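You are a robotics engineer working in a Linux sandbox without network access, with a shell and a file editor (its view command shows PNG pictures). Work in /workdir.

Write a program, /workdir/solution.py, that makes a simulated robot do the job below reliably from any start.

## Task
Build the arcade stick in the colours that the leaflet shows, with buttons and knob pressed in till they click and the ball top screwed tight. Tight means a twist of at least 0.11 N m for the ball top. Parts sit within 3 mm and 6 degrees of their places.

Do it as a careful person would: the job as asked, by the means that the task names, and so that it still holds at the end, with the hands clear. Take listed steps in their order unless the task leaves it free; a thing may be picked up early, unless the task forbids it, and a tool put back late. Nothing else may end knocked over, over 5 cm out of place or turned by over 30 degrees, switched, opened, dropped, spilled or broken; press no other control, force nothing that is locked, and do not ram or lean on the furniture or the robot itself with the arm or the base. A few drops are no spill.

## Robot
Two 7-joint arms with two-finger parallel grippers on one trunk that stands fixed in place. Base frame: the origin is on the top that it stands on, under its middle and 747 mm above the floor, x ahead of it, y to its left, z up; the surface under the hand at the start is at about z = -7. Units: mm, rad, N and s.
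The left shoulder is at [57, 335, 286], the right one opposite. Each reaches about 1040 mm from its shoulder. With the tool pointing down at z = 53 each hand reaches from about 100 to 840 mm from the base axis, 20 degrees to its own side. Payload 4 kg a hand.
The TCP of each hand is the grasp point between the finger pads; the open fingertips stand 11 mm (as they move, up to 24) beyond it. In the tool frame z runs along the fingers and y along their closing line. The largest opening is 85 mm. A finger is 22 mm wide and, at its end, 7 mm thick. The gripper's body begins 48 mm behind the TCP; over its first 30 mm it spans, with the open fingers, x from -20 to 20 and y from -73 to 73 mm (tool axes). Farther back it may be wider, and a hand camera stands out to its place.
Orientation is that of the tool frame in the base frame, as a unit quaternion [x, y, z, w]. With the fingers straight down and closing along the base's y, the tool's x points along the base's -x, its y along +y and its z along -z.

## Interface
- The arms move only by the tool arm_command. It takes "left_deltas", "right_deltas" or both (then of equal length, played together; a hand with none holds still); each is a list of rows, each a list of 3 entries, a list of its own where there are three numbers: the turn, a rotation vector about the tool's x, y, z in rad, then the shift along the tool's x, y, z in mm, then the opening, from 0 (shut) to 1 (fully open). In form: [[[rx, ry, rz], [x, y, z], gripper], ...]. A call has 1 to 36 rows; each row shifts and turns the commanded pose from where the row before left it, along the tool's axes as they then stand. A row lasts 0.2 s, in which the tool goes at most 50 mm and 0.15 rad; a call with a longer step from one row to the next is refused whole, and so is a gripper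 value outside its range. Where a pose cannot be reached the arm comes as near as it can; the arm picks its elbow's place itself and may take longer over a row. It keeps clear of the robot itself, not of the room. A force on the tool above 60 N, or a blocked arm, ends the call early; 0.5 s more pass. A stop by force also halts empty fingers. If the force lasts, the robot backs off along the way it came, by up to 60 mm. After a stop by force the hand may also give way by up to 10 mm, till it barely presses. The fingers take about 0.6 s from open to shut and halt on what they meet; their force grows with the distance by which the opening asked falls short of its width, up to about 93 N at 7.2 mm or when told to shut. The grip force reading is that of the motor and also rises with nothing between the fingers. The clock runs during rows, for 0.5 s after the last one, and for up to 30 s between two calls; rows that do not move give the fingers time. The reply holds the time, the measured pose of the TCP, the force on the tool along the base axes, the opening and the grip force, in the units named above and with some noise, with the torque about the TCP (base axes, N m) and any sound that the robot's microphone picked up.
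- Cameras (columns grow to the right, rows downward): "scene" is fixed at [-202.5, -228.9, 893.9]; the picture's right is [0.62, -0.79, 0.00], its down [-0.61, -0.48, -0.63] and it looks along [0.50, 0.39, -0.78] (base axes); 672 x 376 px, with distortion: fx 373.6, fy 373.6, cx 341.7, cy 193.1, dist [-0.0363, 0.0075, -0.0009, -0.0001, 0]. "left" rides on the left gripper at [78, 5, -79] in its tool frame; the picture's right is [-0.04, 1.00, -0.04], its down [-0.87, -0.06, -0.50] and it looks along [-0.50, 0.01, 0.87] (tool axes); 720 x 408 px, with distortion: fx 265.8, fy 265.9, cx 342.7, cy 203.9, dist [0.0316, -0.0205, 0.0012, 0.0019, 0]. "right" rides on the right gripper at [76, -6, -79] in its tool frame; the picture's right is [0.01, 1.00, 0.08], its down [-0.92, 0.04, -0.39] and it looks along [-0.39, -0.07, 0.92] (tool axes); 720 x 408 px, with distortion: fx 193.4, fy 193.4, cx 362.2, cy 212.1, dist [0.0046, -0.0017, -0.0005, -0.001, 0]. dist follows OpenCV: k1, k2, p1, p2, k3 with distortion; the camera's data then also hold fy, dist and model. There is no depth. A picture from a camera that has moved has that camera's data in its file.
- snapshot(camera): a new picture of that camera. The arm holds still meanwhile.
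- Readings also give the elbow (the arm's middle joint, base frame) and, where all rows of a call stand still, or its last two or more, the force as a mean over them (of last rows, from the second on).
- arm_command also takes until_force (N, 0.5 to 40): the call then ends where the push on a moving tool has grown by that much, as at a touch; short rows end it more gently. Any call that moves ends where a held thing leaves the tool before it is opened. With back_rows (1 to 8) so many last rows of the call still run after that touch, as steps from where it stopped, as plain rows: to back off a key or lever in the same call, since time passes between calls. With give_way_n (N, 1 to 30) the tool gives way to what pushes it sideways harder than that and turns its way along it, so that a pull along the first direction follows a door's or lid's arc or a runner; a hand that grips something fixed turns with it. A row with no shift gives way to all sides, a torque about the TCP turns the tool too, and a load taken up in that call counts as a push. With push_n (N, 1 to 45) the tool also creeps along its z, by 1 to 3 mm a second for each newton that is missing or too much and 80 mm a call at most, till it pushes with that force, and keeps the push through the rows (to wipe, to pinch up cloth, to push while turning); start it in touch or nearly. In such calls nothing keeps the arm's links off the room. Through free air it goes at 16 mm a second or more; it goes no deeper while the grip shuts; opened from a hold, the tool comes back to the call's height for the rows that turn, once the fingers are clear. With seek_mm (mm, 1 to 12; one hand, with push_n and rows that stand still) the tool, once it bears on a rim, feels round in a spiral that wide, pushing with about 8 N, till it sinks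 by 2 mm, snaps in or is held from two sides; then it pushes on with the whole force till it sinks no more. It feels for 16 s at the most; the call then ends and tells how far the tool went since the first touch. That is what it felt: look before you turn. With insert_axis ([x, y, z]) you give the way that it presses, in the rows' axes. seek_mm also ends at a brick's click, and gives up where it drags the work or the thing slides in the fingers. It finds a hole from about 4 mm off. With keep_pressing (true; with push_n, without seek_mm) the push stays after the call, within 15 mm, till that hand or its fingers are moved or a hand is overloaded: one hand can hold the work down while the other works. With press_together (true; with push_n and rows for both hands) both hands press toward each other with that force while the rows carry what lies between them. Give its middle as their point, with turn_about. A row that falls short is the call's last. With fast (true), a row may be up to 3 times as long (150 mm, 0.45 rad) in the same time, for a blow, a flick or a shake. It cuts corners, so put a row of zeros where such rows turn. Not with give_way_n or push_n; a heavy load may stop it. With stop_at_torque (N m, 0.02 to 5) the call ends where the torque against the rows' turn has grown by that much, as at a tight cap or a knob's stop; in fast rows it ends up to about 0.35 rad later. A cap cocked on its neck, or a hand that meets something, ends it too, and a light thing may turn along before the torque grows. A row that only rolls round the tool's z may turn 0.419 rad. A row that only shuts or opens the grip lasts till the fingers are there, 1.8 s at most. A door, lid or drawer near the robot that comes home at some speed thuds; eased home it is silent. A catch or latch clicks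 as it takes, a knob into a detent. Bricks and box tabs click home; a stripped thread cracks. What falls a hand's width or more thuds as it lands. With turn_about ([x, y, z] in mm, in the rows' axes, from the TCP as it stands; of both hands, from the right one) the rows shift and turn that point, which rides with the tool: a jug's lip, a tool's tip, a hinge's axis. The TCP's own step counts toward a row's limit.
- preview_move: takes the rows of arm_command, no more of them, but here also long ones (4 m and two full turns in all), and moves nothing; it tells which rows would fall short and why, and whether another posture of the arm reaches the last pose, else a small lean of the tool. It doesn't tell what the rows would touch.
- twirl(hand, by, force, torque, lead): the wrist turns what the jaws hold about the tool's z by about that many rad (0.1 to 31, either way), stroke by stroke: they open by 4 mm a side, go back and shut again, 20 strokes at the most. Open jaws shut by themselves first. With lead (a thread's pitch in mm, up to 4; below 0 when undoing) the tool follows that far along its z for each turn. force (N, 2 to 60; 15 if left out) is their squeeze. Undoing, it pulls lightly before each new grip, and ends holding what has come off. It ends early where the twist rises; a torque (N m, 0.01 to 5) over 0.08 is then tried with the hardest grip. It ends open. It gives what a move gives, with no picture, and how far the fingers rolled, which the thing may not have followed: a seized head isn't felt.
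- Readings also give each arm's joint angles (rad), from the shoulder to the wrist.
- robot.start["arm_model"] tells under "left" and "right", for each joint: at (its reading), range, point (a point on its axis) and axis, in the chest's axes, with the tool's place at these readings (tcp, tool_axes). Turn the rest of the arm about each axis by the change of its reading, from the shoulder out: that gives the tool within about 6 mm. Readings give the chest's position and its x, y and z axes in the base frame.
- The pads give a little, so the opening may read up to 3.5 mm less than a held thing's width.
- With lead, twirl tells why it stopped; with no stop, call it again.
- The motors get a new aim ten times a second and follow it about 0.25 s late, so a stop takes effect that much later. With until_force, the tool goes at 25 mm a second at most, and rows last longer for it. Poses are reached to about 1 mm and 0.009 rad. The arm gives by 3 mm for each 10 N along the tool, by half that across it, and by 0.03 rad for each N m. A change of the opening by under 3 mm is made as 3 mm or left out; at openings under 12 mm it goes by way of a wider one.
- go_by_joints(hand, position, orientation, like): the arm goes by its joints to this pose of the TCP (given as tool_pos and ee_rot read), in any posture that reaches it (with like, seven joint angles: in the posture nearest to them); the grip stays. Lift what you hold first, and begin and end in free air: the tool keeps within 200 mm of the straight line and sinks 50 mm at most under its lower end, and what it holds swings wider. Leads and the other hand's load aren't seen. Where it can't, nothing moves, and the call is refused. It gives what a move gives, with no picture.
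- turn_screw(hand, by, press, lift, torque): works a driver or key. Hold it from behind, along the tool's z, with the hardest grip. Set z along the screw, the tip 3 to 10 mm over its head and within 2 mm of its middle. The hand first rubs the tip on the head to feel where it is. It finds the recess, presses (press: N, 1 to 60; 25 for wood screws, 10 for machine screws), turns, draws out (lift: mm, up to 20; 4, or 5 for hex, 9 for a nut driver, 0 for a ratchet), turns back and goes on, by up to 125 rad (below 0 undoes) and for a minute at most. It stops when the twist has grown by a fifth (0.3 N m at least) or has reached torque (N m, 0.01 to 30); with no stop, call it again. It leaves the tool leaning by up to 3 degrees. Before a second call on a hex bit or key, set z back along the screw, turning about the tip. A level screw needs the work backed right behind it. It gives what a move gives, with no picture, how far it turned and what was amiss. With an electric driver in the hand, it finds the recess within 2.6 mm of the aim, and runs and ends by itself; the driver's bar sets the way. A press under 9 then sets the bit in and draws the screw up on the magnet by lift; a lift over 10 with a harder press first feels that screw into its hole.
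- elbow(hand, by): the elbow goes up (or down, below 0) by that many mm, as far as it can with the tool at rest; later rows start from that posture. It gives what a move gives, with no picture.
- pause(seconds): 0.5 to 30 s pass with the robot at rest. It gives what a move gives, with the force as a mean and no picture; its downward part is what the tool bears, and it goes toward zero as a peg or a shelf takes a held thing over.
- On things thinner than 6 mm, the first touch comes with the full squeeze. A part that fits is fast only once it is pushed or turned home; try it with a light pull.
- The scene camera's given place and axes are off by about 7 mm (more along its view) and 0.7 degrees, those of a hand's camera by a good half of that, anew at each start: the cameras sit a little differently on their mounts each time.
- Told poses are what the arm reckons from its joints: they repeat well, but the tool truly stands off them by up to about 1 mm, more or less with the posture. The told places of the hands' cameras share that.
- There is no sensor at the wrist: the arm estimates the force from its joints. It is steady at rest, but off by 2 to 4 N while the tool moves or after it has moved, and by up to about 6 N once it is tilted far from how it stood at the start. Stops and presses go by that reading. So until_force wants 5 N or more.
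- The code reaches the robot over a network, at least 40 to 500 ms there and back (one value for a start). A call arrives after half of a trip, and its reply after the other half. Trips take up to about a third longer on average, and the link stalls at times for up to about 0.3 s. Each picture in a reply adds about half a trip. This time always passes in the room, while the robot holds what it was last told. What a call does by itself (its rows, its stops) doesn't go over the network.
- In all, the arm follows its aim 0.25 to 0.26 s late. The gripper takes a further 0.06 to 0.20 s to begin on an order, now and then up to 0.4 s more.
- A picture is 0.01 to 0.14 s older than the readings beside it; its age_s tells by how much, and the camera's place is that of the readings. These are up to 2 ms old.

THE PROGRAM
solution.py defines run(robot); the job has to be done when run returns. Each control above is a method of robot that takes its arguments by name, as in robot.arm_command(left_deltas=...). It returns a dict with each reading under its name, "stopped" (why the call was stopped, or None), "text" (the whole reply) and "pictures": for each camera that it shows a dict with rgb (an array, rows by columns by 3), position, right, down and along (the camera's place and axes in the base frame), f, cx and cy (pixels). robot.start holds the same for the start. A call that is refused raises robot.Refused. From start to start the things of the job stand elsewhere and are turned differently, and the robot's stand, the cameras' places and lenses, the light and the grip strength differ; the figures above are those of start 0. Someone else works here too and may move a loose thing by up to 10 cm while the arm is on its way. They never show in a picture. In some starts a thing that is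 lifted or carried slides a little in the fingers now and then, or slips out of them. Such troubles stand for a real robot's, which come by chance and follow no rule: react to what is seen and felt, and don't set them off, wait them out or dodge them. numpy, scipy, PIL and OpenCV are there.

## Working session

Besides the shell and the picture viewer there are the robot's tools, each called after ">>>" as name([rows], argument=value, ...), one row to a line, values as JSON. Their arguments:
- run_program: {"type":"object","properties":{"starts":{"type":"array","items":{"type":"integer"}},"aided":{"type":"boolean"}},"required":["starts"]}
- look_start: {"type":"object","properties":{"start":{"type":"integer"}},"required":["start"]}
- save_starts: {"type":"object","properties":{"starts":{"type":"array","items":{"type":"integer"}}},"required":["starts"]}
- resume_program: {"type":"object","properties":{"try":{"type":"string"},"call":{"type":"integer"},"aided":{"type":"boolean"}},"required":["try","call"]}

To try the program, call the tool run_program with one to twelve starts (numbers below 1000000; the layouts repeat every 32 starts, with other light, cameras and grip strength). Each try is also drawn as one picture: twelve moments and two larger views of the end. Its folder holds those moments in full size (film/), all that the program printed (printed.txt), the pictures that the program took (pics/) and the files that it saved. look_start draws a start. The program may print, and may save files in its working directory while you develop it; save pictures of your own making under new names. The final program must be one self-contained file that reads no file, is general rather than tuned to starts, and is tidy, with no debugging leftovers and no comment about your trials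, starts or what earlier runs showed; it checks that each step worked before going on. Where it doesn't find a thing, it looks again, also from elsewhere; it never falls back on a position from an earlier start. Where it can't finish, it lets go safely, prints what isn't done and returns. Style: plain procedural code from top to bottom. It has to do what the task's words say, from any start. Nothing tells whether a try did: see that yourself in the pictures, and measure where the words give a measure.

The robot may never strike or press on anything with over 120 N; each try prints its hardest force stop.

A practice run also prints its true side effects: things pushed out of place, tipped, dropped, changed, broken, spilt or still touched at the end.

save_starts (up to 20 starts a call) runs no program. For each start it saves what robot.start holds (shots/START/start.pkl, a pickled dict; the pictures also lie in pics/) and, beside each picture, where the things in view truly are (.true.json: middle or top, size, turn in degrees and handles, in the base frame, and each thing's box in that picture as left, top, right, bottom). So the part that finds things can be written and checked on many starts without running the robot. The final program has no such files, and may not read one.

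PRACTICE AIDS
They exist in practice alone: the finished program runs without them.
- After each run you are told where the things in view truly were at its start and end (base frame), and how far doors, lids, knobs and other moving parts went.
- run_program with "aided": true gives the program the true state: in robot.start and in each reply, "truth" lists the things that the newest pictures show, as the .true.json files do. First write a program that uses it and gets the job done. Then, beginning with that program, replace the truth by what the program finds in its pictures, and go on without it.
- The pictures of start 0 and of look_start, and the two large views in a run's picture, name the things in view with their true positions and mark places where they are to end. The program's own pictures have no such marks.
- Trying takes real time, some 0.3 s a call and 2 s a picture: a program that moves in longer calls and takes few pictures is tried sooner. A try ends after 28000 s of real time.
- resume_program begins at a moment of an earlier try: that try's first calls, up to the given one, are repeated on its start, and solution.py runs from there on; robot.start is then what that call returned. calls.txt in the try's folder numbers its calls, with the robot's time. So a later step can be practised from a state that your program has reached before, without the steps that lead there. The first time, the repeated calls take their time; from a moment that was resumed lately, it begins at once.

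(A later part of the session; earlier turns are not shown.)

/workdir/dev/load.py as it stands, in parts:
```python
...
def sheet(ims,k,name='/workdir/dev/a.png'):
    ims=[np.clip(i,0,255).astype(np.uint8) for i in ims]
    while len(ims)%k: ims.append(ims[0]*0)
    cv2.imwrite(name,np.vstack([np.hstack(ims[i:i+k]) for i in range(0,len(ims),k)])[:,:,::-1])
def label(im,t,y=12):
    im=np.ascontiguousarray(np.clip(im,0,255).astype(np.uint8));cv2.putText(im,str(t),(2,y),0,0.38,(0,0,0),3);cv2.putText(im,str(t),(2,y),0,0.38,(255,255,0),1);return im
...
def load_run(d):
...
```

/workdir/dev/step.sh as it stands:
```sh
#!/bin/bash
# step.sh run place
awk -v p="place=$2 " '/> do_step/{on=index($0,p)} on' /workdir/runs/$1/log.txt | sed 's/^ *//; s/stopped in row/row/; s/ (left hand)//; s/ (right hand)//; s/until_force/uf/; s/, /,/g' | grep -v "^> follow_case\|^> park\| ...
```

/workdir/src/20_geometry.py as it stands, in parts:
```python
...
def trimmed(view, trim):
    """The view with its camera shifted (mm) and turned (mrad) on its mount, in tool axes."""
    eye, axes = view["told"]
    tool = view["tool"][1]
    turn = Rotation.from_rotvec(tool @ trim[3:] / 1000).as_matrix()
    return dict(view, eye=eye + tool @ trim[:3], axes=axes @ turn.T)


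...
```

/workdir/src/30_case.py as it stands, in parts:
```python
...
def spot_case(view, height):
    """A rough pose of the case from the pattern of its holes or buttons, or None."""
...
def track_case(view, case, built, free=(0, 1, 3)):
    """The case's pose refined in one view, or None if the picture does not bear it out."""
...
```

>>> run_program(starts=[97,111,113,114,116,117,122,123,98,100,103,104], aided=true)

```text
start 97: the program ran to its end; ended at 1101 s after 464 calls; force stops 0; side effects: none; picture: runs/013_start97/film.png
truly, at the start (base frame, mm): arcade stick case middle [332.0, -158.0, 44.0], turned 74.0 degrees; shaft sleeve middle [393.0, -453.0, 12.0], turned -115.0 degrees; dust washer middle [322.0, -429.0, 19.0], turned 90.0 degrees; large red button middle [385.0, 91.0, 12.0], turned -12.0 degrees; large yellow button middle [150.0, 185.0, 12.0], turned -144.0 degrees; large green button middle [532.0, 139.0, 12.0], turned -24.0 degrees; large blue button middle [447.0, 174.0, 12.0], turned 45.0 degrees; large blue button middle [35.0, -111.0, 12.0], turned 143.0 degrees; large green button middle [145.0, 110.0, 12.0], turned -174.0 degrees; large yellow button middle [160.0, -69.0, 12.0], turned 156.0 degrees; large red button middle [279.0, 52.0, 12.0], turned -59.0 degrees; small black button middle [104.0, -133.0, 10.0], turned 163.0 degrees; small black button middle [-44.0, -387.0, 10.0], turned 9.0 degrees; small black button middle [8.0, -221.0, 10.0], turned 82.0 degrees; small black button middle [233.0, -460.0, 10.0], turned 79.0 degrees; small orange button middle [164.0, -167.0, 10.0], turned 47.0 degrees
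truly, at the end (base frame, mm): arcade stick case middle [310.0, -145.0, 44.0], turned 68.0 degrees; shaft sleeve middle [292.0, -241.0, 64.0], turned -90.0 degrees; dust washer middle [294.0, -154.0, 56.0], turned 140.0 degrees; large red button middle [307.0, -149.0, 43.0], turned 60.0 degrees; large yellow button middle [359.0, -87.0, 43.0], turned 18.0 degrees; large green button middle [322.0, -72.0, 43.0], turned 148.0 degrees; large blue button middle [342.0, -39.0, 43.0], turned -18.0 degrees; large blue button middle [344.0, -164.0, 43.0], turned 34.0 degrees; large green button middle [345.0, -123.0, 43.0], turned 178.0 degrees; large yellow button middle [308.0, -108.0, 43.0], turned 108.0 degrees; large red button middle [379.0, -54.0, 43.0], turned 41.0 degrees; small orange button middle [288.0, -11.0, 44.0], turned 59.0 degrees; small black button middle [234.0, -145.0, 44.0], turned -114.0 degrees; small black button middle [275.0, -44.0, 44.0], turned -100.0 degrees; small black button middle [261.0, -78.0, 44.0], turned -133.0 degrees; small black button middle [248.0, -112.0, 44.0], turned -137.0 degrees
washer the part could not be brought over its seat
washer the fingers did not close on the part
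washer the part is not where it was
not done washer

start 111: the program ran to its end; ended at 1254 s after 463 calls; force stops 0; side effects: none; picture: runs/013_start111/film.png
truly, at the start (base frame, mm): arcade stick case middle [343.0, 366.0, 37.0], turned 87.0 degrees; shaft sleeve middle [163.0, 407.0, 6.0], turned 142.0 degrees; dust washer middle [286.0, 50.0, 13.0], turned 113.0 degrees; large red button middle [221.0, 753.0, 6.0], turned -8.0 degrees; large blue button middle [483.0, 657.0, 6.0], turned -114.0 degrees; large green button middle [338.0, 691.0, 6.0], turned -97.0 degrees; large yellow button middle [83.0, 648.0, 6.0], turned 35.0 degrees; large yellow button middle [143.0, 570.0, 6.0], turned 155.0 degrees; large green button middle [529.0, 530.0, 6.0], turned 95.0 degrees; large blue button middle [352.0, 9.0, 6.0], turned 36.0 degrees; large red button middle [206.0, 191.0, 6.0], turned 170.0 degrees; small orange button middle [416.0, 78.0, 4.0], turned -44.0 degrees; small black button middle [142.0, 22.0, 4.0], turned -74.0 degrees; small black button middle [507.0, 755.0, 4.0], turned 76.0 degrees; small black button middle [400.0, 600.0, 4.0], turned -145.0 degrees; small black button middle [110.0, 403.0, 4.0], turned -59.0 degrees
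truly, at the end (base frame, mm): arcade stick case middle [344.0, 369.0, 37.0], turned 85.0 degrees; shaft sleeve middle [353.0, 276.0, 56.0], turned 94.0 degrees; dust washer middle [354.0, 276.0, 43.0], turned 114.0 degrees; large red button middle [382.0, 472.0, 36.0], turned 166.0 degrees; large blue button middle [373.0, 436.0, 36.0], turned 94.0 degrees; large green button middle [334.0, 440.0, 36.0], turned 108.0 degrees; large yellow button middle [111.0, 657.0, 6.0], turned -169.0 degrees; large yellow button middle [143.0, 570.0, 6.0], turned 155.0 degrees; large green button middle [370.0, 399.0, 36.0], turned -41.0 degrees; large blue button middle [331.0, 403.0, 36.0], turned 78.0 degrees; large red button middle [341.0, 365.0, 36.0], turned -158.0 degrees; small orange button middle [270.0, 314.0, 37.0], turned -32.0 degrees; small black button middle [274.0, 348.0, 37.0], turned -29.0 degrees; small black button middle [277.0, 383.0, 37.0], turned -75.0 degrees; small black button middle [280.0, 418.0, 37.0], turned 61.0 degrees; small black button middle [283.0, 453.0, 37.0], turned -33.0 degrees
9 the left arm stopped on its way: stopped (left hand): the held thing left the tool; the commanded pose is now the measured one
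9 the fingers did not close on the part
9 the fingers did not close on the part
not done 9
10 the fingers did not close on the part
10 the fingers did not close on the part
10 the fingers did not close on the part
not done 10

start 113: the program ran to its end; ended at 1068 s after 414 calls; force stops 0; side effects: none; picture: runs/013_start113/film.png
truly, at the start (base frame, mm): arcade stick case middle [280.0, 255.0, 37.0], turned -83.0 degrees; shaft sleeve middle [353.0, -110.0, 8.0], turned -113.0 degrees; dust washer middle [285.0, -11.0, 14.0], turned 95.0 degrees; large red button middle [407.0, 590.0, 8.0], turned 17.0 degrees; large yellow button middle [76.0, 36.0, 8.0], turned 105.0 degrees; large green button middle [510.0, -132.0, 8.0], turned 165.0 degrees; large blue button middle [96.0, 694.0, 8.0], turned -57.0 degrees; large blue button middle [353.0, 95.0, 8.0], turned -116.0 degrees; large green button middle [48.0, 489.0, 8.0], turned 66.0 degrees; large yellow button middle [380.0, 486.0, 8.0], turned -59.0 degrees; large red button middle [254.0, 511.0, 8.0], turned -97.0 degrees; small orange button middle [157.0, 115.0, 6.0], turned -29.0 degrees; small black button middle [211.0, 598.0, 6.0], turned -122.0 degrees; small black button middle [291.0, 430.0, 6.0], turned -7.0 degrees; small black button middle [250.0, 421.0, 6.0], turned -98.0 degrees; small black button middle [133.0, 219.0, 6.0], turned 22.0 degrees
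truly, at the end (base frame, mm): arcade stick case middle [269.0, 252.0, 37.0], turned -90.0 degrees; shaft sleeve middle [252.0, 337.0, 54.0], turned -180.0 degrees; dust washer middle [251.0, 336.0, 42.0], turned 29.0 degrees; large red button middle [241.0, 153.0, 36.0], turned 101.0 degrees; large yellow button middle [247.0, 187.0, 36.0], turned 6.0 degrees; large green button middle [283.0, 187.0, 36.0], turned -174.0 degrees; large blue button middle [234.0, 255.0, 36.0], turned -169.0 degrees; large blue button middle [278.0, 152.0, 36.0], turned -108.0 degrees; large green button middle [247.0, 221.0, 36.0], turned 177.0 degrees; large yellow button middle [283.0, 221.0, 36.0], turned 24.0 degrees; large red button middle [271.0, 255.0, 36.0], turned -165.0 degrees; small orange button middle [331.0, 147.0, 37.0], turned 24.0 degrees; small black button middle [332.0, 276.0, 37.0], turned 101.0 degrees; small black button middle [332.0, 212.0, 37.0], turned -150.0 degrees; small black button middle [331.0, 179.0, 37.0], turned 92.0 degrees; small black button middle [332.0, 244.0, 37.0], turned -29.0 degrees
not done knob

start 114: the program ran to its end; ended at 985 s after 401 calls; force stops 0; side effects: none; picture: runs/013_start114/film.png
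truly, at the start (base frame, mm): arcade stick case middle [339.0, -13.0, 41.0], turned 103.0 degrees; shaft sleeve middle [490.0, 32.0, 9.0], turned 133.0 degrees; dust washer middle [289.0, -299.0, 16.0], turned 82.0 degrees; large red button middle [425.0, 252.0, 9.0], turned 52.0 degrees; large blue button middle [485.0, 335.0, 9.0], turned -101.0 degrees; large green button middle [244.0, 393.0, 9.0], turned -94.0 degrees; large yellow button middle [92.0, 185.0, 9.0], turned 74.0 degrees; large yellow button middle [107.0, 42.0, 9.0], turned -21.0 degrees; large green button middle [86.0, -28.0, 9.0], turned -13.0 degrees; large blue button middle [286.0, 322.0, 9.0], turned 162.0 degrees; large red button middle [228.0, 238.0, 9.0], turned 99.0 degrees; small orange button middle [375.0, -248.0, 7.0], turned 137.0 degrees; small black button middle [174.0, 1.0, 7.0], turned 75.0 degrees; small black button middle [208.0, -286.0, 7.0], turned 83.0 degrees; small black button middle [401.0, -381.0, 7.0], turned -110.0 degrees; small black button middle [137.0, -93.0, 7.0], turned -31.0 degrees
truly, at the end (base frame, mm): arcade stick case middle [339.0, -13.0, 41.0], turned 103.0 degrees; shaft sleeve middle [377.0, -102.0, 61.0], turned 76.0 degrees; dust washer middle [377.0, -102.0, 47.0], turned -112.0 degrees; large red button middle [344.0, 101.0, 40.0], turned -100.0 degrees; large blue button middle [346.0, 63.0, 40.0], turned -26.0 degrees; large green button middle [307.0, 54.0, 40.0], turned 117.0 degrees; large yellow button middle [305.0, 92.0, 40.0], turned 58.0 degrees; large yellow button middle [377.0, -9.0, 40.0], turned 129.0 degrees; large green button middle [355.0, 25.0, 40.0], turned -53.0 degrees; large blue button middle [315.0,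 17.0, 40.0], turned -139.0 degrees; large red button middle [338.0, -17.0, 40.0], turned 144.0 degrees; small orange button middle [284.0, -90.0, 41.0], turned -163.0 degrees; small black button middle [269.0, -20.0, 41.0], turned -178.0 degrees; small black button middle [261.0, 15.0, 41.0], turned 18.0 degrees; small black button middle [253.0, 50.0, 41.0], turned -156.0 degrees; small black button middle [277.0, -55.0, 41.0], turned 88.0 degrees

start 116: the program ran to its end; ended at 965 s after 416 calls; force stops 0; side effects: none; picture: runs/013_start116/film.png
truly, at the start (base frame, mm): arcade stick case middle [274.0, -92.0, 42.0], turned -90.0 degrees; shaft sleeve middle [413.0, -104.0, 13.0], turned 40.0 degrees; dust washer middle [288.0, -331.0, 19.0], turned 92.0 degrees; large red button middle [148.0, 120.0, 12.0], turned -2.0 degrees; large yellow button middle [507.0, 233.0, 12.0], turned 141.0 degrees; large green button middle [214.0, 252.0, 12.0], turned 80.0 degrees; large blue button middle [318.0, 107.0, 12.0], turned -149.0 degrees; large blue button middle [338.0, 201.0, 12.0], turned -132.0 degrees; large green button middle [452.0, -5.0, 12.0], turned 18.0 degrees; large yellow button middle [233.0, 160.0, 12.0], turned -148.0 degrees; large red button middle [267.0, 323.0, 12.0], turned -154.0 degrees; small orange button middle [431.0, -158.0, 11.0], turned 96.0 degrees; small black button middle [433.0, -235.0, 11.0], turned 147.0 degrees; small black button middle [396.0, -456.0, 11.0], turned 11.0 degrees; small black button middle [178.0, -481.0, 11.0], turned -33.0 degrees; small orange button middle [143.0, -218.0, 11.0], turned 169.0 degrees
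truly, at the end (base frame, mm): arcade stick case middle [273.0, -92.0, 42.0], turned -90.0 degrees; shaft sleeve middle [257.0, -5.0, 60.0], turned -34.0 degrees; dust washer middle [257.0, -5.0, 47.0], turned 92.0 degrees; large red button middle [245.0, -193.0, 41.0], turned -46.0 degrees; large yellow button middle [251.0, -158.0, 41.0], turned -141.0 degrees; large green button middle [288.0, -158.0, 41.0], turned 140.0 degrees; large blue button middle [282.0, -193.0, 41.0], turned -137.0 degrees; large blue button middle [238.0, -88.0, 41.0], turned -132.0 degrees; large green button middle [251.0, -123.0, 41.0], turned 80.0 degrees; large yellow button middle [288.0, -123.0, 41.0], turned 123.0 degrees; large red button middle [275.0, -88.0, 41.0], turned 86.0 degrees; small orange button middle [338.0, -34.0, 42.0], turned 37.0 degrees; small black button middle [338.0, -67.0, 42.0], turned 117.0 degrees; small black button middle [338.0, -100.0, 42.0], turned -63.0 degrees; small black button middle [337.0, -166.0, 42.0], turned 141.0 degrees; small black button middle [337.0, -133.0, 42.0], turned 88.0 degrees

start 117: the program ran to its end; ended at 1046 s after 437 calls; force stops 0; side effects: none; picture: runs/013_start117/film.png
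truly, at the start (base frame, mm): arcade stick case middle [341.0, 96.0, 46.0], turned -91.0 degrees; shaft sleeve middle [362.0, -318.0, 14.0], turned -32.0 degrees; dust washer middle [396.0, -159.0, 21.0], turned -111.0 degrees; large red button middle [406.0, 400.0, 13.0], turned -68.0 degrees; large yellow button middle [320.0, -196.0, 13.0], turned 147.0 degrees; large green button middle [167.0, 414.0, 13.0], turned -85.0 degrees; large blue button middle [263.0, -238.0, 13.0], turned -114.0 degrees; large blue button middle [274.0, 410.0, 13.0], turned 158.0 degrees; large green button middle [270.0, -164.0, 13.0], turned -169.0 degrees; large red button middle [211.0, 441.0, 13.0], turned -58.0 degrees; small orange button middle [275.0, 343.0, 12.0], turned -170.0 degrees; small black button middle [475.0, -186.0, 12.0], turned -56.0 degrees; small black button middle [470.0, -254.0, 12.0], turned 170.0 degrees; small black button middle [148.0, -172.0, 12.0], turned 160.0 degrees; small black button middle [437.0, 330.0, 12.0], turned 85.0 degrees; small orange button middle [348.0, 497.0, 12.0], turned -79.0 degrees
truly, at the end (base frame, mm): arcade stick case middle [337.0, 96.0, 46.0], turned -91.0 degrees; shaft sleeve middle [320.0, 191.0, 66.0], turned -96.0 degrees; dust washer middle [319.0, 192.0, 52.0], turned -125.0 degrees; large red button middle [340.0, 100.0, 45.0], turned -168.0 degrees; large yellow button middle [354.0, 61.0, 45.0], turned 140.0 degrees; large green button middle [313.0, 62.0, 45.0], turned 140.0 degrees; large blue button middle [346.0, -16.0, 45.0], turned 7.0 degrees; large blue button middle [299.0, 100.0, 45.0], turned 130.0 degrees; large green button middle [353.0, 23.0, 45.0], turned -36.0 degrees; large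 yellow button middle [312.0, 23.0, 45.0], turned -36.0 degrees; large red button middle [306.0, -15.0, 45.0], turned -148.0 degrees; small orange button middle [407.0, -23.0, 46.0], turned -153.0 degrees; small black button middle [408.0, 50.0, 46.0], turned -13.0 degrees; small black button middle [408.0, 86.0, 46.0], turned 175.0 degrees; small black button middle [407.0, 13.0, 46.0], turned -169.0 degrees; small black button middle [409.0, 123.0, 46.0], turned -140.0 degrees
1 the fingers did not close on the part

start 122: the program ran to its end; ended at 1026 s after 411 calls; force stops 0; side effects: none; picture: runs/013_start122/film.png
truly, at the start (base frame, mm): arcade stick case middle [309.0, 157.0, 41.0], turned -83.0 degrees; shaft sleeve middle [400.0, -40.0, 12.0], turned 137.0 degrees; dust washer middle [471.0, -28.0, 18.0], turned 101.0 degrees; large red button middle [152.0, 293.0, 12.0], turned 7.0 degrees; large yellow button middle [450.0, 207.0, 12.0], turned -83.0 degrees; large green button middle [202.0, 449.0, 12.0], turned 112.0 degrees; large blue button middle [252.0, 577.0, 12.0], turned 157.0 degrees; large yellow button middle [425.0, 393.0, 12.0], turned -150.0 degrees; large red button middle [33.0, 486.0, 12.0], turned 57.0 degrees; small black button middle [286.0, -106.0, 10.0], turned -94.0 degrees; small black button middle [495.0, -190.0, 10.0], turned -67.0 degrees; small black button middle [471.0, 146.0, 10.0], turned -24.0 degrees; small orange button middle [452.0, -231.0, 10.0], turned 96.0 degrees; volume knob middle [188.0, 550.0, 7.0], turned 13.0 degrees; arcade stick leaflet middle [603.0, 188.0, 131.0], turned -83.0 degrees; peg board middle [471.0, -30.0, 10.0], turned -79.0 degrees
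truly, at the end (base frame, mm): arcade stick case middle [313.0, 158.0, 41.0], turned -85.0 degrees; shaft sleeve middle [288.0, 243.0, 59.0], turned 60.0 degrees; dust washer middle [288.0, 243.0, 47.0], turned 84.0 degrees; large red button middle [296.0, 55.0, 40.0], turned 52.0 degrees; large yellow button middle [332.0, 128.0, 40.0], turned -83.0 degrees; large green button middle [295.0, 125.0, 40.0], turned 49.0 degrees; large blue button middle [278.0, 159.0, 40.0], turned -3.0 degrees; large blue button middle [333.0, 58.0, 40.0], turned -175.0 degrees; large green button middle [335.0, 94.0, 40.0], turned -131.0 degrees; large yellow button middle [298.0, 90.0, 40.0], turned -172.0 degrees; large red button middle [315.0, 162.0, 40.0], turned -3.0 degrees; small orange button middle [388.0, 58.0, 42.0], turned -43.0 degrees; small black button middle [375.0, 190.0, 42.0], turned -96.0 degrees; small black button middle [378.0, 157.0, 42.0], turned -167.0 degrees; small black button middle [381.0, 124.0, 42.0], turned -114.0 degrees; small black button middle [385.0, 91.0, 42.0], turned -144.0 degrees

start 123: the program ran to its end; ended at 1288 s after 490 calls; force stops 0; side effects: none; picture: runs/013_start123/film.png
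truly, at the start (base frame, mm): arcade stick case middle [265.0, -146.0, 40.0], turned -89.0 degrees; shaft sleeve middle [405.0, -240.0, 10.0], turned -95.0 degrees; dust washer middle [353.0, -409.0, 16.0], turned 83.0 degrees; large red button middle [142.0, 90.0, 9.0], turned -36.0 degrees; large blue button middle [94.0, 229.0, 9.0], turned -112.0 degrees; large green button middle [317.0, 36.0, 9.0], turned 40.0 degrees; large yellow button middle [226.0, 212.0, 9.0], turned -78.0 degrees; large yellow button middle [120.0, 0.0, 9.0], turned 98.0 degrees; large green button middle [403.0, -144.0, 9.0], turned 158.0 degrees; large blue button middle [393.0, 39.0, 9.0], turned 168.0 degrees; large red button middle [259.0, 51.0, 9.0], turned 90.0 degrees; small orange button middle [408.0, -288.0, 8.0], turned -174.0 degrees; small black button middle [21.0, -254.0, 8.0], turned 132.0 degrees; small black button middle [64.0, -91.0, 8.0], turned -56.0 degrees; small black button middle [527.0, -423.0, 8.0], turned -37.0 degrees; small orange button middle [271.0, -351.0, 8.0], turned -90.0 degrees
truly, at the end (base frame, mm): arcade stick case middle [227.0, -189.0, 40.0], turned -92.0 degrees; shaft sleeve middle [213.0, -101.0, 58.0], turned -112.0 degrees; dust washer middle [213.0, -101.0, 45.0], turned 84.0 degrees; large red button middle [195.0, -291.0, 39.0], turned 30.0 degrees; large blue button middle [202.0, -256.0, 38.0], turned 62.0 degrees; large green button middle [239.0, -257.0, 38.0], turned 131.0 degrees; large yellow button middle [191.0, -184.0, 38.0], turned 132.0 degrees; large yellow button middle [233.0, -292.0, 39.0], turned 161.0 degrees; large green button middle [204.0, -220.0, 39.0], turned 138.0 degrees; large blue button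 middle [241.0, -222.0, 39.0], turned 148.0 degrees; large red button middle [229.0, -186.0, 38.0], turned 83.0 degrees; small orange button middle [294.0, -133.0, 40.0], turned 123.0 degrees; small black button middle [291.0, -199.0, 40.0], turned -93.0 degrees; small black button middle [290.0, -233.0, 41.0], turned -158.0 degrees; small black button middle [292.0, -166.0, 40.0], turned -86.0 degrees; small black button middle [289.0, -267.0, 41.0], turned 143.0 degrees
3 the part did not click
4 the part did not click
7 the part did not click
9 the part did not click
11 the part did not click
13 the part did not click

start 98: the program ran to its end; ended at 1183 s after 505 calls; force stops 0; side effects: none; picture: runs/013_start98/film.png
truly, at the start (base frame, mm): arcade stick case middle [218.0, -21.0, 44.0], turned -175.0 degrees; shaft sleeve middle [201.0, -237.0, 14.0], turned -64.0 degrees; dust washer middle [357.0, -349.0, 20.0], turned 101.0 degrees; large red button middle [201.0, -325.0, 13.0], turned 37.0 degrees; large yellow button middle [432.0, 265.0, 13.0], turned -93.0 degrees; large green button middle [430.0, 59.0, 13.0], turned -6.0 degrees; large blue button middle [420.0, -23.0, 13.0], turned -30.0 degrees; large blue button middle [362.0, -184.0, 13.0], turned -44.0 degrees; large green button middle [447.0, -130.0, 13.0], turned -11.0 degrees; large yellow button middle [228.0, 286.0, 13.0], turned 36.0 degrees; large red button middle [194.0, 127.0, 13.0], turned -63.0 degrees; small orange button middle [202.0, -377.0, 12.0], turned 146.0 degrees; small black button middle [283.0, -368.0, 12.0], turned 1.0 degrees; small black button middle [340.0, 150.0, 12.0], turned -30.0 degrees; small black button middle [534.0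, 200.0, 12.0], turned -77.0 degrees; small black button middle [316.0, 307.0, 12.0], turned -85.0 degrees
truly, at the end (base frame, mm): arcade stick case middle [218.0, -22.0, 44.0], turned -175.0 degrees; shaft sleeve middle [297.0, -3.0, 62.0], turned 115.0 degrees; dust washer middle [357.0, -349.0, 20.0], turned 101.0 degrees; large red button middle [140.0, -335.0, 13.0], turned 32.0 degrees; large yellow button middle [432.0, 265.0, 13.0], turned -93.0 degrees; large green button middle [430.0, 59.0, 13.0], turned -6.0 degrees; large blue button middle [428.0, -28.0, 13.0], turned -30.0 degrees; large blue button middle [362.0, -184.0, 13.0], turned -44.0 degrees; large green button middle [447.0, -130.0, 13.0], turned -11.0 degrees; large yellow button middle [236.0, 282.0, 13.0], turned 36.0 degrees; large red button middle [195.0, 127.0, 13.0], turned -63.0 degrees; small orange button middle [113.0, -97.0, 44.0], turned -94.0 degrees; small black button middle [374.0, -532.0, 12.0], turned 53.0 degrees; small black button middle [250.0, -86.0, 44.0], turned -135.0 degrees; small black button middle [181.0, -91.0, 44.0], turned -75.0 degrees; small black button middle [216.0, -89.0, 44.0], turned 79.0 degrees
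2 the left arm stopped on its way: stopped (left hand): the held thing left the tool; the commanded pose is now the measured one
2 the fingers did not close on the part
not done 4
6 the fingers did not close on the part
6 the fingers met something beside the part
6 the fingers met something beside the part
not done 6
7 the part did not come up
not done 7
8 the fingers met something beside the part
not done 8
9 the fingers met something beside the part
9 the fingers met something beside the part
9 the fingers did not close on the part
not done 9
10 the part is not where it was
10 the fingers met something beside the part
10 the part is not where it was
not done 10
11 the part is not where it was
11 the part is not where it was
11 the part is not where it was
not done 11
12 the part is not where it was
12 the part is not where it was
not done 12
13 the fingers met something beside the part
13 the part is not where it was
13 the part is not where it was
not done 13
washer the fingers did not close on the part
washer the part is not where it was
washer the part is not where it was
not done washer
ball the part could not be brought over its seat
not done ball

start 100: the program ran to its end; ended at 889 s after 403 calls; force stops 0; side effects: none; picture: runs/013_start100/film.png
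truly, at the start (base frame, mm): arcade stick case middle [327.0, -87.0, 46.0], turned -88.0 degrees; shaft sleeve middle [479.0, -149.0, 14.0], turned -71.0 degrees; dust washer middle [385.0, -343.0, 20.0], turned 98.0 degrees; large red button middle [111.0, 169.0, 13.0], turned -168.0 degrees; large yellow button middle [213.0, 155.0, 13.0], turned 34.0 degrees; large green button middle [246.0, 306.0, 13.0], turned 40.0 degrees; large blue button middle [175.0, 28.0, 13.0], turned 11.0 degrees; large blue button middle [305.0, 119.0, 13.0], turned 13.0 degrees; large green button middle [220.0, -309.0, 13.0], turned -68.0 degrees; large yellow button middle [387.0, 127.0, 13.0], turned -126.0 degrees; large red button middle [432.0, 150.0, 13.0], turned -148.0 degrees; small orange button middle [113.0, -48.0, 11.0], turned 55.0 degrees; small black button middle [527.0, -474.0, 11.0], turned -162.0 degrees; small black button middle [202.0, 103.0, 11.0], turned -119.0 degrees; small black button middle [144.0, -379.0, 11.0], turned 128.0 degrees; small black button middle [181.0, -232.0, 11.0], turned -167.0 degrees
truly, at the end (base frame, mm): arcade stick case middle [325.0, -87.0, 46.0], turned -92.0 degrees; shaft sleeve middle [309.0, 8.0, 65.0], turned 19.0 degrees; dust washer middle [309.0, 8.0, 51.0], turned 82.0 degrees; large red button middle [291.0, -196.0, 44.0], turned -69.0 degrees; large yellow button middle [299.0, -158.0, 44.0], turned -45.0 degrees; large green button middle [300.0, -120.0, 44.0], turned -9.0 degrees; large blue button middle [331.0, -198.0, 44.0], turned 99.0 degrees; large blue button middle [287.0, -81.0, 44.0], turned 54.0 degrees; large green button middle [339.0, -160.0, 44.0], turned 35.0 degrees; large yellow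 button middle [340.0, -122.0, 44.0], turned -147.0 degrees; large red button middle [327.0, -83.0, 44.0], turned -88.0 degrees; small orange button middle [397.0, -25.0, 46.0], turned -13.0 degrees; small black button middle [394.0, -134.0, 46.0], turned -19.0 degrees; small black button middle [395.0, -98.0, 46.0], turned -149.0 degrees; small black button middle [392.0, -170.0, 46.0], turned 107.0 degrees; small black button middle [396.0, -62.0, 46.0], turned 73.0 degrees

start 103: the program ran to its end; ended at 986 s after 406 calls; force stops 0; side effects: none; picture: runs/013_start103/film.png
truly, at the start (base frame, mm): arcade stick case middle [377.0, -153.0, 38.0], turned -91.0 degrees; shaft sleeve middle [484.0, -335.0, 9.0], turned -87.0 degrees; dust washer middle [394.0, -417.0, 15.0], turned 115.0 degrees; large yellow button middle [107.0, 182.0, 9.0], turned 133.0 degrees; large blue button middle [218.0, 108.0, 9.0], turned -73.0 degrees; large green button middle [347.0, 128.0, 9.0], turned -173.0 degrees; large red button middle [284.0, 21.0, 9.0], turned -130.0 degrees; large red button middle [428.0, 112.0, 9.0], turned 36.0 degrees; large green button middle [215.0, -54.0, 9.0], turned -178.0 degrees; large blue button middle [154.0, 101.0, 9.0], turned -84.0 degrees; large yellow button middle [275.0, 163.0, 9.0], turned 124.0 degrees; small orange button middle [539.0, -297.0, 7.0], turned -155.0 degrees; small black button middle [519.0, -408.0, 7.0], turned -54.0 degrees; small black button middle [574.0, -543.0, 7.0], turned 121.0 degrees; small black button middle [238.0, -228.0, 7.0], turned -41.0 degrees; small black button middle [255.0, -590.0, 7.0], turned 154.0 degrees
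truly, at the end (base frame, mm): arcade stick case middle [378.0, -152.0, 38.0], turned -91.0 degrees; shaft sleeve middle [362.0, -66.0, 56.0], turned -103.0 degrees; dust washer middle [362.0, -66.0, 44.0], turned 113.0 degrees; large yellow button middle [349.0, -252.0, 37.0], turned -108.0 degrees; large blue button middle [392.0, -184.0, 37.0], turned -180.0 degrees; large green button middle [392.0, -218.0, 37.0], turned -160.0 degrees; large red button middle [386.0, -253.0, 37.0], turned -117.0 degrees; large red button middle [343.0, -148.0, 37.0], turned -37.0 degrees; large green button middle [356.0, -183.0, 37.0], turned 48.0 degrees; large blue button middle [355.0, -218.0, 37.0], turned -25.0 degrees; large yellow button middle [380.0, -149.0, 37.0], turned 50.0 degrees; small orange button middle [440.0, -259.0, 38.0], turned 70.0 degrees; small black button middle [441.0, -194.0, 38.0], turned 79.0 degrees; small black button middle [664.0, -504.0, 7.0], turned 129.0 degrees; small black button middle [442.0, -128.0, 38.0], turned -116.0 degrees; small black button middle [442.0, -161.0, 38.0], turned 124.0 degrees
4 the fingers did not close on the part
4 no arm can get there
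4 no arm can get there
not done 4

start 104: the program ran to its end; ended at 914 s after 398 calls; force stops 0; side effects: none; picture: runs/013_start104/film.png
truly, at the start (base frame, mm): arcade stick case middle [331.0, -47.0, 38.0], turned -89.0 degrees; shaft sleeve middle [468.0, -230.0, 9.0], turned 169.0 degrees; dust washer middle [383.0, -340.0, 15.0], turned 77.0 degrees; large red button middle [290.0, 192.0, 9.0], turned 136.0 degrees; large yellow button middle [456.0, 316.0, 9.0], turned 91.0 degrees; large green button middle [462.0, 224.0, 9.0], turned 122.0 degrees; large blue button middle [225.0, 231.0, 9.0], turned -159.0 degrees; large blue button middle [355.0, 295.0, 9.0], turned -157.0 degrees; large green button middle [465.0, -68.0, 9.0], turned 85.0 degrees; large yellow button middle [365.0, 168.0, 9.0], turned -147.0 degrees; large red button middle [448.0, 158.0, 9.0], turned 170.0 degrees; small orange button middle [197.0, -308.0, 7.0], turned -148.0 degrees; small black button middle [167.0, -5.0, 7.0], turned 14.0 degrees; small black button middle [189.0, -480.0, 7.0], turned 47.0 degrees; small black button middle [195.0, -181.0, 7.0], turned 80.0 degrees; small black button middle [294.0, -307.0, 7.0], turned 6.0 degrees
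truly, at the end (base frame, mm): arcade stick case middle [331.0, -44.0, 38.0], turned -89.0 degrees; shaft sleeve middle [312.0, 43.0, 56.0], turned 155.0 degrees; dust washer middle [312.0, 44.0, 44.0], turned 76.0 degrees; large red button middle [333.0, -40.0, 37.0], turned 80.0 degrees; large yellow button middle [310.0, -111.0, 37.0], turned -28.0 degrees; large green button middle [347.0, -110.0, 37.0], turned 138.0 degrees; large blue button middle [342.0, -145.0, 37.0], turned -144.0 degrees; large blue button middle [296.0, -41.0, 37.0], turned 124.0 degrees; large green button middle [310.0, -76.0, 37.0], turned -155.0 degrees; large yellow button middle [347.0, -75.0, 37.0], turned 140.0 degrees; large red button middle [305.0, -146.0, 37.0], turned -180.0 degrees; small orange button middle [397.0, -150.0, 38.0], turned -57.0 degrees; small black button middle [395.0, -18.0, 38.0], turned 39.0 degrees; small black button middle [397.0, -117.0, 38.0], turned 46.0 degrees; small black button middle [396.0, -84.0, 38.0], turned 153.0 degrees; small black button middle [396.0, -51.0, 38.0], turned -10.0 degrees
```

```bash
cd /workdir; dev/step.sh 013_start123 3 | tail -16; grep -h "twirl" runs/013_*/log.txt | sed 's/^ *//; s/{.*}//' | cut -c1-150 | head -30
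```

```text
#154 arm_c l {uf=40} [290.9,-233.7,76.7] F [-0.2,0.6,1.3] w 0.0 t 386.5  row 21: TOUCH
#155 arm_c l  [290.3,-234.2,93.8] F [1.8,0.0,0.6] w 0.0 t 387.4  
#156 arm_c l  [290.3,-233.9,133.7] F [0.1,1.0,0.2] w 84.8 t 388.5  
!! press_home Setback('the part did not click')
> recover 
#157 arm_c l  [290.5,-234.3,133.9] F [0.7,0.2,0.5] w 84.8 t 389.4  
#158 arm_c l  [290.6,-234.7,233.8] F [0.0,-0.4,0.2] w 84.8 t 390.6  
#159 arm_c l  [290.4,-234.2,233.9] F [0.6,-0.1,1.1] w 84.8 t 391.5  
> look_around left [ 290.93 -234.12 134.59]
#160 go_by l  [304.9,-165.5,235.6] F [0.9,0.9,-0.3] w 84.8 t 397.9  
#161 snap left
#162 go_by l  [229.2,-203.0,235.3] F [0.5,0.3,0.2] w 84.8 t 404.7  
#163 snap left
< follow_case True
< follow_case True
> take_stock [view,view]
#394 twirl l  [303.1, 7.4, 119.5] F [1.1, 0.0, 0.8] w 51.2 t 832.9  
#395 twirl l  [303.3, 7.5, 119.8] F [0.8, 0.8, 0.7] w 51.5 t 872.9  the twist at the wrist rose to the torque asked for
#397 twirl l  [360.8, -66.1, 106.6] F [0.1, -1.4, -0.3] w 47.3 t 922.4  
#398 twirl l  [362.2, -66.5, 106.7] F [0.9, -2.0, 0.3] w 47.3 t 972.4  the twist at the wrist rose to the torque asked for
#389 twirl l  [311.8, 41.9, 105.8] F [1.3, 0.4, -1.3] w 48.1 t 831.2  
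#390 twirl l  [311.4, 42.7, 104.7] F [1.3, 0.5, -2.0] w 47.5 t 900.0  the twist at the wrist rose to the torque asked for
#455 twirl r  [354.8, 275.8, 109.5] F [0.1, -0.4, 1.1] w 49.9 t 1200.9  
#456 twirl r  [355.4, 277.0, 110.6] F [-0.9, 0.1, -0.5] w 49.5 t 1241.4  the twist at the wrist rose to the torque asked for
#405 twirl r  [251.3, 337.6, 103.8] F [-1.6, -1.2, 0.1] w 47.5 t 1004.1  
#406 twirl r  [251.5, 337.1, 102.9] F [-2.4, 1.5, 0.8] w 47.5 t 1057.5  the twist at the wrist rose to the torque asked for
#392 twirl r  [377.5, -101.5, 113.8] F [0.4, 0.2, 0.5] w 51.6 t 925.3  
#393 twirl r  [377.1, -101.6, 113.4] F [-1.1, -0.3, 0.2] w 51.6 t 965.4  the twist at the wrist rose to the torque asked for
#406 twirl l  [256.7, -4.4, 108.4] F [-2.7, -0.6, 0.7] w 48.0 t 895.5  
#407 twirl l  [256.9, -4.7, 107.5] F [-1.0, -4.1, 1.5] w 48.3 t 949.7  the twist at the wrist rose to the torque asked for
#427 twirl l  [325.3, 192.6, 123.9] F [0.1, -0.4, -0.1] w 79.2 t 945.4  
#428 twirl l  [318.4, 191.6, 123.6] F [0.9, -1.0, -0.1] w 51.5 t 1006.9  
#429 twirl l  [319.8, 191.2, 123.4] F [-1.3, 0.2, -0.2] w 52.1 t 1030.3  the twist at the wrist rose to the torque asked for
#400 twirl l  [285.0, 243.7, 110.4] F [-0.2, 0.6, -1.8] w 47.9 t 960.8  
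#401 twirl l  [285.5, 244.2, 110.2] F [-0.1, 2.6, -2.1] w 48.2 t 1002.2  the twist at the wrist rose to the torque asked for
#480 twirl l  [212.9, -101.2, 109.9] F [0.4, 0.6, 1.4] w 48.4 t 1185.5  
#481 twirl l  [212.7, -102.3, 108.9] F [0.8, 0.0, 0.9] w 48.0 t 1246.1  
#482 twirl l  [212.4, -101.6, 109.6] F [1.1, 0.0, 0.7] w 48.4 t 1269.7  the twist at the wrist rose to the torque asked for
#455 twirl r  [295.0, -243.8, 116.9] F [-0.3, 1.0, 1.8] w 51.6 t 1016.1  
#456 twirl r  [294.8, -244.2, 117.7] F [0.7, 1.7, 1.1] w 51.6 t 1082.8  the twist at the wrist rose to the torque asked for
```

```bash
cd /workdir && grep -v "snap\|go_by" runs/013_start98/log.txt | head -50 | cut -c1-200
```

```text
> survey 
  > park right
  > park left
< survey list10
> find_case list13
< find_case [221.98 -19.82 45.  -3.07  0.98]
> calibrate_camera right
  > find_case [view, view, view]
  < find_case [227.43 -28.95 45.  -3.06  0.98]
  > calibrate list11 [227.43 -28.95 45.  -3.06  0.98] [0. 0. 0. 0. 0. 0.]
  < calibrate [[231.71 -26.37 34.77 -3.06  1.03], [ 2.82 4.25 1.7 -0.7 -7.22 -8.68]]
  > feel_panel right
    > follow_case view
    < follow_case True
    #34 arm_c r {until_force=8} [272.8, 42.0, 72.1] F [3.3, 0.4, 2.3] w 0.0 t 76.5  
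    #35 arm_c r {until_force=6} [272.5, 41.5, 72.2] F [2.8, -0.1, 0.8] w 0.0 t 77.7  stopped in row 3 (right hand): TOUCH
    #36 arm_c r  [272.6, 41.1, 142.8] F [2.2, -0.5, -1.0] w 0.0 t 78.9  
    #37 arm_c r  [272.5, 41.1, 142.4] F [2.0, -0.5, -1.0] w 85.3 t 80.5  
    > check_case right
      > follow_case view
      < follow_case True
    < check_case view
    > follow_case view
    < follow_case True
    > check_case right
      > follow_case view
      < follow_case True
    < check_case view
    > follow_case view
    < follow_case True
    > check_case right
      > follow_case view
      < follow_case True
    < check_case view
  > calibrate list11 [231.71 -26.37 34.77 -3.06  1.03] [ 2.82 4.25 1.7 -0.7 -7.22 -8.68] None
  < calibrate [[231.72 -26.39 34.87 -3.06  1.03], [ 2.77 4.24 1.68 -0.74 -7.22 -8.64]]
> calibrate_camera left
  > park right
  > find_case [view, view, view]
  < find_case [224.16 -17.19 33.31 -3.06  1.07]
  > calibrate list9 [224.16 -17.19 33.31 -3.06  1.07] [0. 0. 0. 0. 0. 0.]
  < calibrate [[217.54 -21.44 49.49 -3.06  0.98], [-4.58 4.7  0.15 -2.2 -7.57 -0.36]]
  > feel_panel left
    > follow_case view
    < follow_case True
    #62 arm_c l {until_force=8} [256.6, 42.4, 85.6] F [-1.3, 1.0, 2.4] w 0.0 t 131.6  
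    #63 arm_c l {until_force=6} [256.8, 41.7, 72.1] F [-0.1, -0.2, -1.2] w 0.0 t 135.7  stopped in row 17 (left hand): TOUCH
    #64 arm_c l  [256.1, 42.9, 142.0] F [-1.2, 0.2, -0.7] w 0.0 t 136.7  
    #65 arm_c l  [256.2, 42.6, 141.7] F [-1.3, 0.5, -0.4] w 85.3 t 138.1  
  < feel_panel 48.10
```

```bash
cd /workdir && cat > dev/t.py <<'E'
exec(open('/workdir/dev/load.py').read())
J=load_run('013_start98')
V=[trimmed(v,np.zeros(6)) for v in J['views'] if v['hand']=='right' and v['n']<32]
ims=[]
for v in V:
    c=track_case(v,np.array([227.43,-28.95,45,-3.06,.98]),(),free=(0,1,2,3))
    r=spot_case(v,45)
    print(v['n'],v['eye'],c,r)
    ims.append(label(cv2.resize(v['rgb'],None,fx=.5,fy=.5),v['n']))
sheet(ims[-6:],3)
E
python3 dev/t.py; grep -h "< calibrate" runs/013_*/log.txt | awk 'NR%2==0' | sed 's/.*\], \[//; s/\]\]//' | paste - - | column -t | head -14
```

```text
0 [ 403.9 -379.   330.1] None None
13 [ 190.5 -563.7  372.9] None None
15 [ 441.3 -569.8  372.8] None None
17 [ 455.7 -350.3  373. ] None None
19 [ 308.2 -333.9  347.4] None [205.83 -21.61  45.    -3.07   0.99]
21 [473.  -90.5 372.9] [237.56 -22.91  42.39  -3.07   0.98] [205.34 -24.65  45.    -3.06   0.99]
23 [223.2 -74.  372.3] None [207.21 -25.63  45.    -3.06   0.97]
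25 [255.5 -52.8 239.2] None [206.12 -16.6   45.    -3.06   0.99]
27 [173.8 -20.1 310.8] None [207.85 -26.3   45.    -3.06   0.96]
29 [213.   -2.3 233.6] [227.39 -28.87  45.54  -3.06   0.98] [226.71 -28.62  45.    -3.06   0.97]
31 [169.   -5.6 268. ] [229.96 -20.42  46.98  -3.06   0.98] [231.25 -19.99  45.    -3.06   0.99]bash: column: command not found
```

View /workdir/dev/a.png

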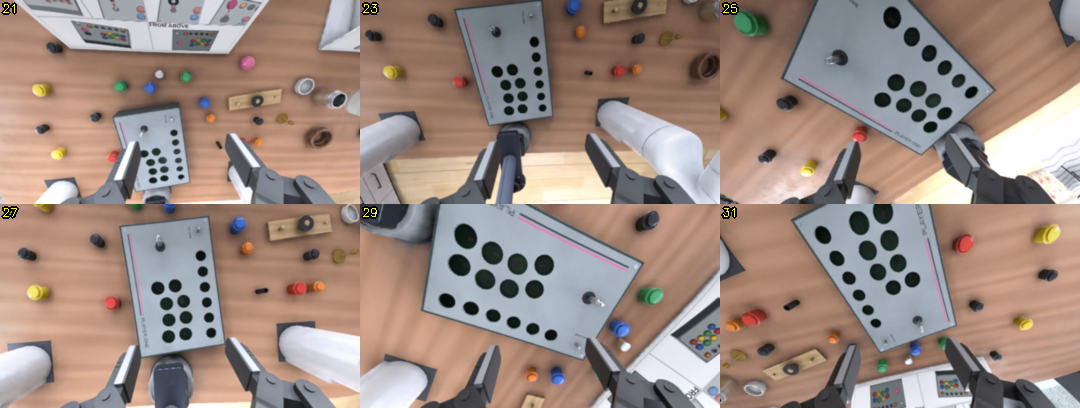

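```bash
cd /workdir && grep -h "until_force=25\|until_force=40\|do_step" runs/013_start123/log.txt | sed 's/^ *//; s/stopped in //; s/(left hand)//; s/(right hand)//; s/spot=.*//' | cut -c1-130 | head -24; for s in 97 98 100 103 104 111 113 114 116 117 122 123; do echo -n "$s:$(grep -c 'until_force=40' runs/013_start$s/log.txt) "; done; echo; dev/step.sh 013_start97 washer | head -40
```

```text
> do_step {place=0 colour=orange shape=small 
#78 arm_c l {until_force=25} [293.8, -133.8, 76.9] F [0.1, 0.0, 1.4] w 0.0 t 204.1  row 16 : TOUCH
#80 arm_c l {until_force=40} [292.7, -133.4, 75.2] F [-1.5, 0.5, 1.7] w 0.0 t 209.8 snap row 19 : TOUCH
> do_step {place=1 colour=black shape=small 
#98 arm_c l {until_force=25} [292.8, -167.7, 76.8] F [-0.5, 0.3, 1.7] w 0.0 t 242.6  row 16 : TOUCH
#100 arm_c l {until_force=40} [292.3, -166.5, 75.5] F [0.5, 0.3, 1.5] w 0.0 t 248.6 snap row 21 : TOUCH
> do_step {place=2 colour=black shape=small 
#121 arm_c l {until_force=25} [292.2, -201.7, 76.5] F [0.0, 0.8, 2.6] w 0.0 t 300.9  row 17 : TOUCH
#123 arm_c l {until_force=40} [291.5, -199.6, 75.7] F [0.1, 0.4, 1.2] w 0.0 t 306.8 snap row 21 : TOUCH
> do_step {place=3 colour=black shape=small 
#152 arm_c l {until_force=25} [291.3, -234.4, 76.7] F [0.7, 1.3, 2.6] w 0.0 t 380.4  row 17 : TOUCH
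#154 arm_c l {until_force=40} [290.9, -233.7, 76.7] F [-0.2, 0.6, 1.3] w 0.0 t 386.5  row 21 : TOUCH
> do_step {place=4 colour=black shape=small 
#190 arm_c l {until_force=25} [289.9, -267.5, 76.7] F [0.6, 0.0, 3.1] w 0.0 t 477.4  row 18 : TOUCH
#192 arm_c l {until_force=40} [289.6, -267.8, 76.8] F [1.2, -0.1, 2.4] w 0.0 t 483.6  row 21 : TOUCH
> do_step {place=5 colour=orange shape=small 
#217 arm_c l {until_force=25} [289.4, -300.5, 76.8] F [1.7, 1.9, 1.6] w 0.0 t 532.7  row 18 : TOUCH
#219 arm_c l {until_force=40} [288.6, -301.3, 75.6] F [0.4, 0.8, 2.3] w 0.0 t 538.9 snap row 21 : TOUCH
> do_step {place=knob colour=grey shape=knob 
#237 arm_c l {until_force=25} [295.5, -84.8, 88.0] F [2.0, 0.3, 1.7] w 0.0 t 569.8  row 16 : TOUCH
#239 arm_c l {until_force=40} [295.1, -83.2, 87.0] F [1.3, 0.4, 0.7] w 0.0 t 575.4 snap row 19 : TOUCH
> do_step {place=6 colour=red shape=large 
#258 arm_c l {until_force=25} [228.5, -186.4, 76.7] F [0.3, 0.9, 1.6] w 0.0 t 621.8  row 16 : TOUCH
#260 arm_c l {until_force=40} [229.1, -187.4, 75.6] F [0.5, 1.8, 0.1] w 0.0 t 627.7 snap row 21 : TOUCH
97:4 98:4 100:0 103:1 104:0 111:1 113:0 114:1 116:4 117:6 122:1 123:15 
> do_step {place=washer colour=black shape=washer spot=[-92.5 -19. ]}
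#379 go_by r  [323.7,-430.0,138.1] F [1.6,1.4,1.3] w 21.1 t 802.8  
> pick {hand=right cost=0.91 joints=[-0.35 0.3 -0.  2.15 0.02 0.83 0.08] pitch=-0.14 heading=6.02 part=<black washer [ 322.41 -429.61  17.44] 0.85>}
#380 snap right
#381 arm_c r  [322.4,-430.6,67.1] F [-0.1,0.3,1.6] w 52.0 t 804.0  
#382 arm_c r {uf=8} [323.2,-430.1,39.2] F [0.7,-0.2,1.3] w 52.0 t 805.8  
#383 arm_c r  [323.1,-430.1,39.2] F [0.7,-0.2,1.3] w 37.9 t 806.8  
#384 arm_c r  [323.6,-430.0,139.6] F [-0.6,0.6,0.8] w 37.9 t 808.4  
> hover_over_seat right {place=washer colour=black shape=washer spot=[-92.5 -19. ]} -0.14
#385 go_by r  [325.5,-330.9,180.2] F [1.2,1.8,0.5] w 37.9 t 810.3  
#386 go_by r  [295.2,-241.9,121.9] F [-0.6,1.3,0.9] w 37.9 t 812.1  
#387 snap right
< follow_case False
> check_case right
#388 go_by r  [292.1,-151.3,237.4] F [1.7,-0.8,1.3] w 37.9 t 814.4  
#389 snap right
< follow_case True
< check_case view
#390 go_by r  [296.5,-243.3,121.4] F [1.6,1.5,0.8] w 37.9 t 816.5  
#391 snap right
< follow_case False
> check_case right
#392 go_by r  [291.9,-152.9,238.4] F [1.1,1.1,0.2] w 37.9 t 818.8  
#393 snap right
< follow_case True
< check_case view
#394 go_by r  [295.8,-244.0,121.5] F [0.9,1.0,1.8] w 37.9 t 820.9  
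#395 snap right
< follow_case False
> check_case right
#396 go_by r  [291.4,-153.2,237.2] F [3.4,-0.7,0.9] w 37.9 t 823.2  
#397 snap right
< follow_case True
< check_case view
#398 go_by r  [296.2,-243.6,121.8] F [1.2,0.7,0.1] w 37.9 t 825.3  
#399 snap right
< follow_case False
> check_case right
#400 go_by r  [291.9,-153.2,237.2] F [2.1,1.1,1.6] w 37.9 t 827.6  
#401 snap right
```

```bash
cd /workdir && dev/step.sh 013_start117 ball | tail -24 | cut -c1-140; python3 - <<'E'
import pickle
for s,ns in ((117,(427,428,429)),(123,(480,481,482)),(114,(392,393))):
    c,_=pickle.load(open(f'/workdir/runs/013_start{s}/rec.pkl','rb'))
    for n in ns: print(s,{k:v for k,v in c[n][2].items() if not k.startswith(('left','right','chest','text','truth','pictures'))})
print(c[392][2]['text'][-300:])
E
```

```text
#419 arm_c r  [60.0,-662.8,355.9] F [2.2,0.6,-0.3] w 0.0 t 855.9  
#420 go_by r  [419.9,-489.8,252.2] F [0.0,0.4,0.3] w 0.0 t 859.6  
#421 go_by r  [373.9,-42.9,141.2] F [2.2,0.9,0.8] w 0.0 t 863.4  
#422 arm_c r {uf=8} [373.9,-43.1,82.8] F [-0.6,1.4,2.4] w 0.0 t 866.3  
#423 arm_c r {uf=6} [374.0,-43.5,74.7] F [-0.8,2.0,3.1] w 0.0 t 868.4  row 7: TOUCH
#424 arm_c r {push_n=8 keep_pressing=True} [374.4,-43.2,74.7] F [-2.3,0.4,7.1] w 0.0 t 869.1  
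#425 snap left
< follow_case True
#426 arm_c l {uf=8} [323.7,191.3,121.6] F [0.4,-1.6,-0.2] w 50.4 t 871.8  
#427 twirl l {by=20 force=20 torque=0.16 lead=1.00} [325.3,192.6,123.9] F [0.1,-0.4,-0.1] w 79.2 t 945.4  
#428 twirl l {by=20 force=20 torque=0.16 lead=1.00} [318.4,191.6,123.6] F [0.9,-1.0,-0.1] w 51.5 t 1006.9  
#429 twirl l {by=20 force=20 torque=0.16 lead=1.00} [319.8,191.2,123.4] F [-1.3,0.2,-0.2] w 52.1 t 1030.3  the twist at the wrist rose to th
#430 arm_c l  [319.8,191.2,123.4] F [-1.1,0.4,-0.3] w 59.9 t 1031.3  
#431 arm_c l  [319.6,190.7,193.8] F [0.7,-0.3,-0.5] w 59.9 t 1032.3  
#432 arm_c r  [374.1,-42.7,162.9] F [1.4,1.1,0.5] w 0.0 t 1033.6  
#433 arm_c r  [374.1,-42.7,162.6] F [1.7,0.9,0.5] w 85.1 t 1035.0  
#434 go_by r  [417.4,-488.9,262.6] F [0.2,0.9,-0.5] w 85.1 t 1038.7  
#435 go_by r  [59.8,-662.6,356.1] F [0.7,1.6,1.0] w 85.1 t 1042.3  
> check_case left
#436 go_by l  [312.5,124.6,239.9] F [-0.6,0.8,-0.6] w 59.9 t 1045.4  
#437 snap left
< follow_case True
< check_case view
real 1139.2772090435028 cpu 45.360392323
117 {'stopped': None, 't': 945.4, 'fingers rolled': 16.755, 'strokes': 6}
117 {'stopped': None, 't': 1006.9, 'fingers rolled': 12.566, 'strokes': 5}
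117 {'stopped': 'the twist at the wrist rose to the torque asked for', 't': 1030.3, 'fingers rolled': 0.716, 'strokes': 2}
123 {'stopped': None, 't': 1185.5, 'fingers rolled': 15.359, 'strokes': 6}
123 {'stopped': None, 't': 1246.1, 'fingers rolled': 12.566, 'strokes': 5}
123 {'stopped': 'the twist at the wrist rose to the torque asked for', 't': 1269.7, 'fingers rolled': 1.257, 'strokes': 3}
114 {'stopped': None, 't': 925.3, 'fingers rolled': 17.628, 'strokes': 6}
114 {'stopped': 'the twist at the wrist rose to the torque asked for', 't': 965.4, 'fingers rolled': 5.62, 'strokes': 4}
0.06, 0.02]
right_width: 51.6
right_finger_force: 0.0
right_joint angles: [1.372, 0.693, 1.138, 2.009, -0.791, 0.962, -3.053]
right_elbow: [123.0, -64.0, 606.0]
chest position: [-0.0, 0.0, 285.7]
chest axes: [[1.0, 0.0, 0.0001], [0.0, 1.0, 0.0], [-0.0001, 0.0, 1.0]]
fingers rolled: 17.628
strokes: 6
```

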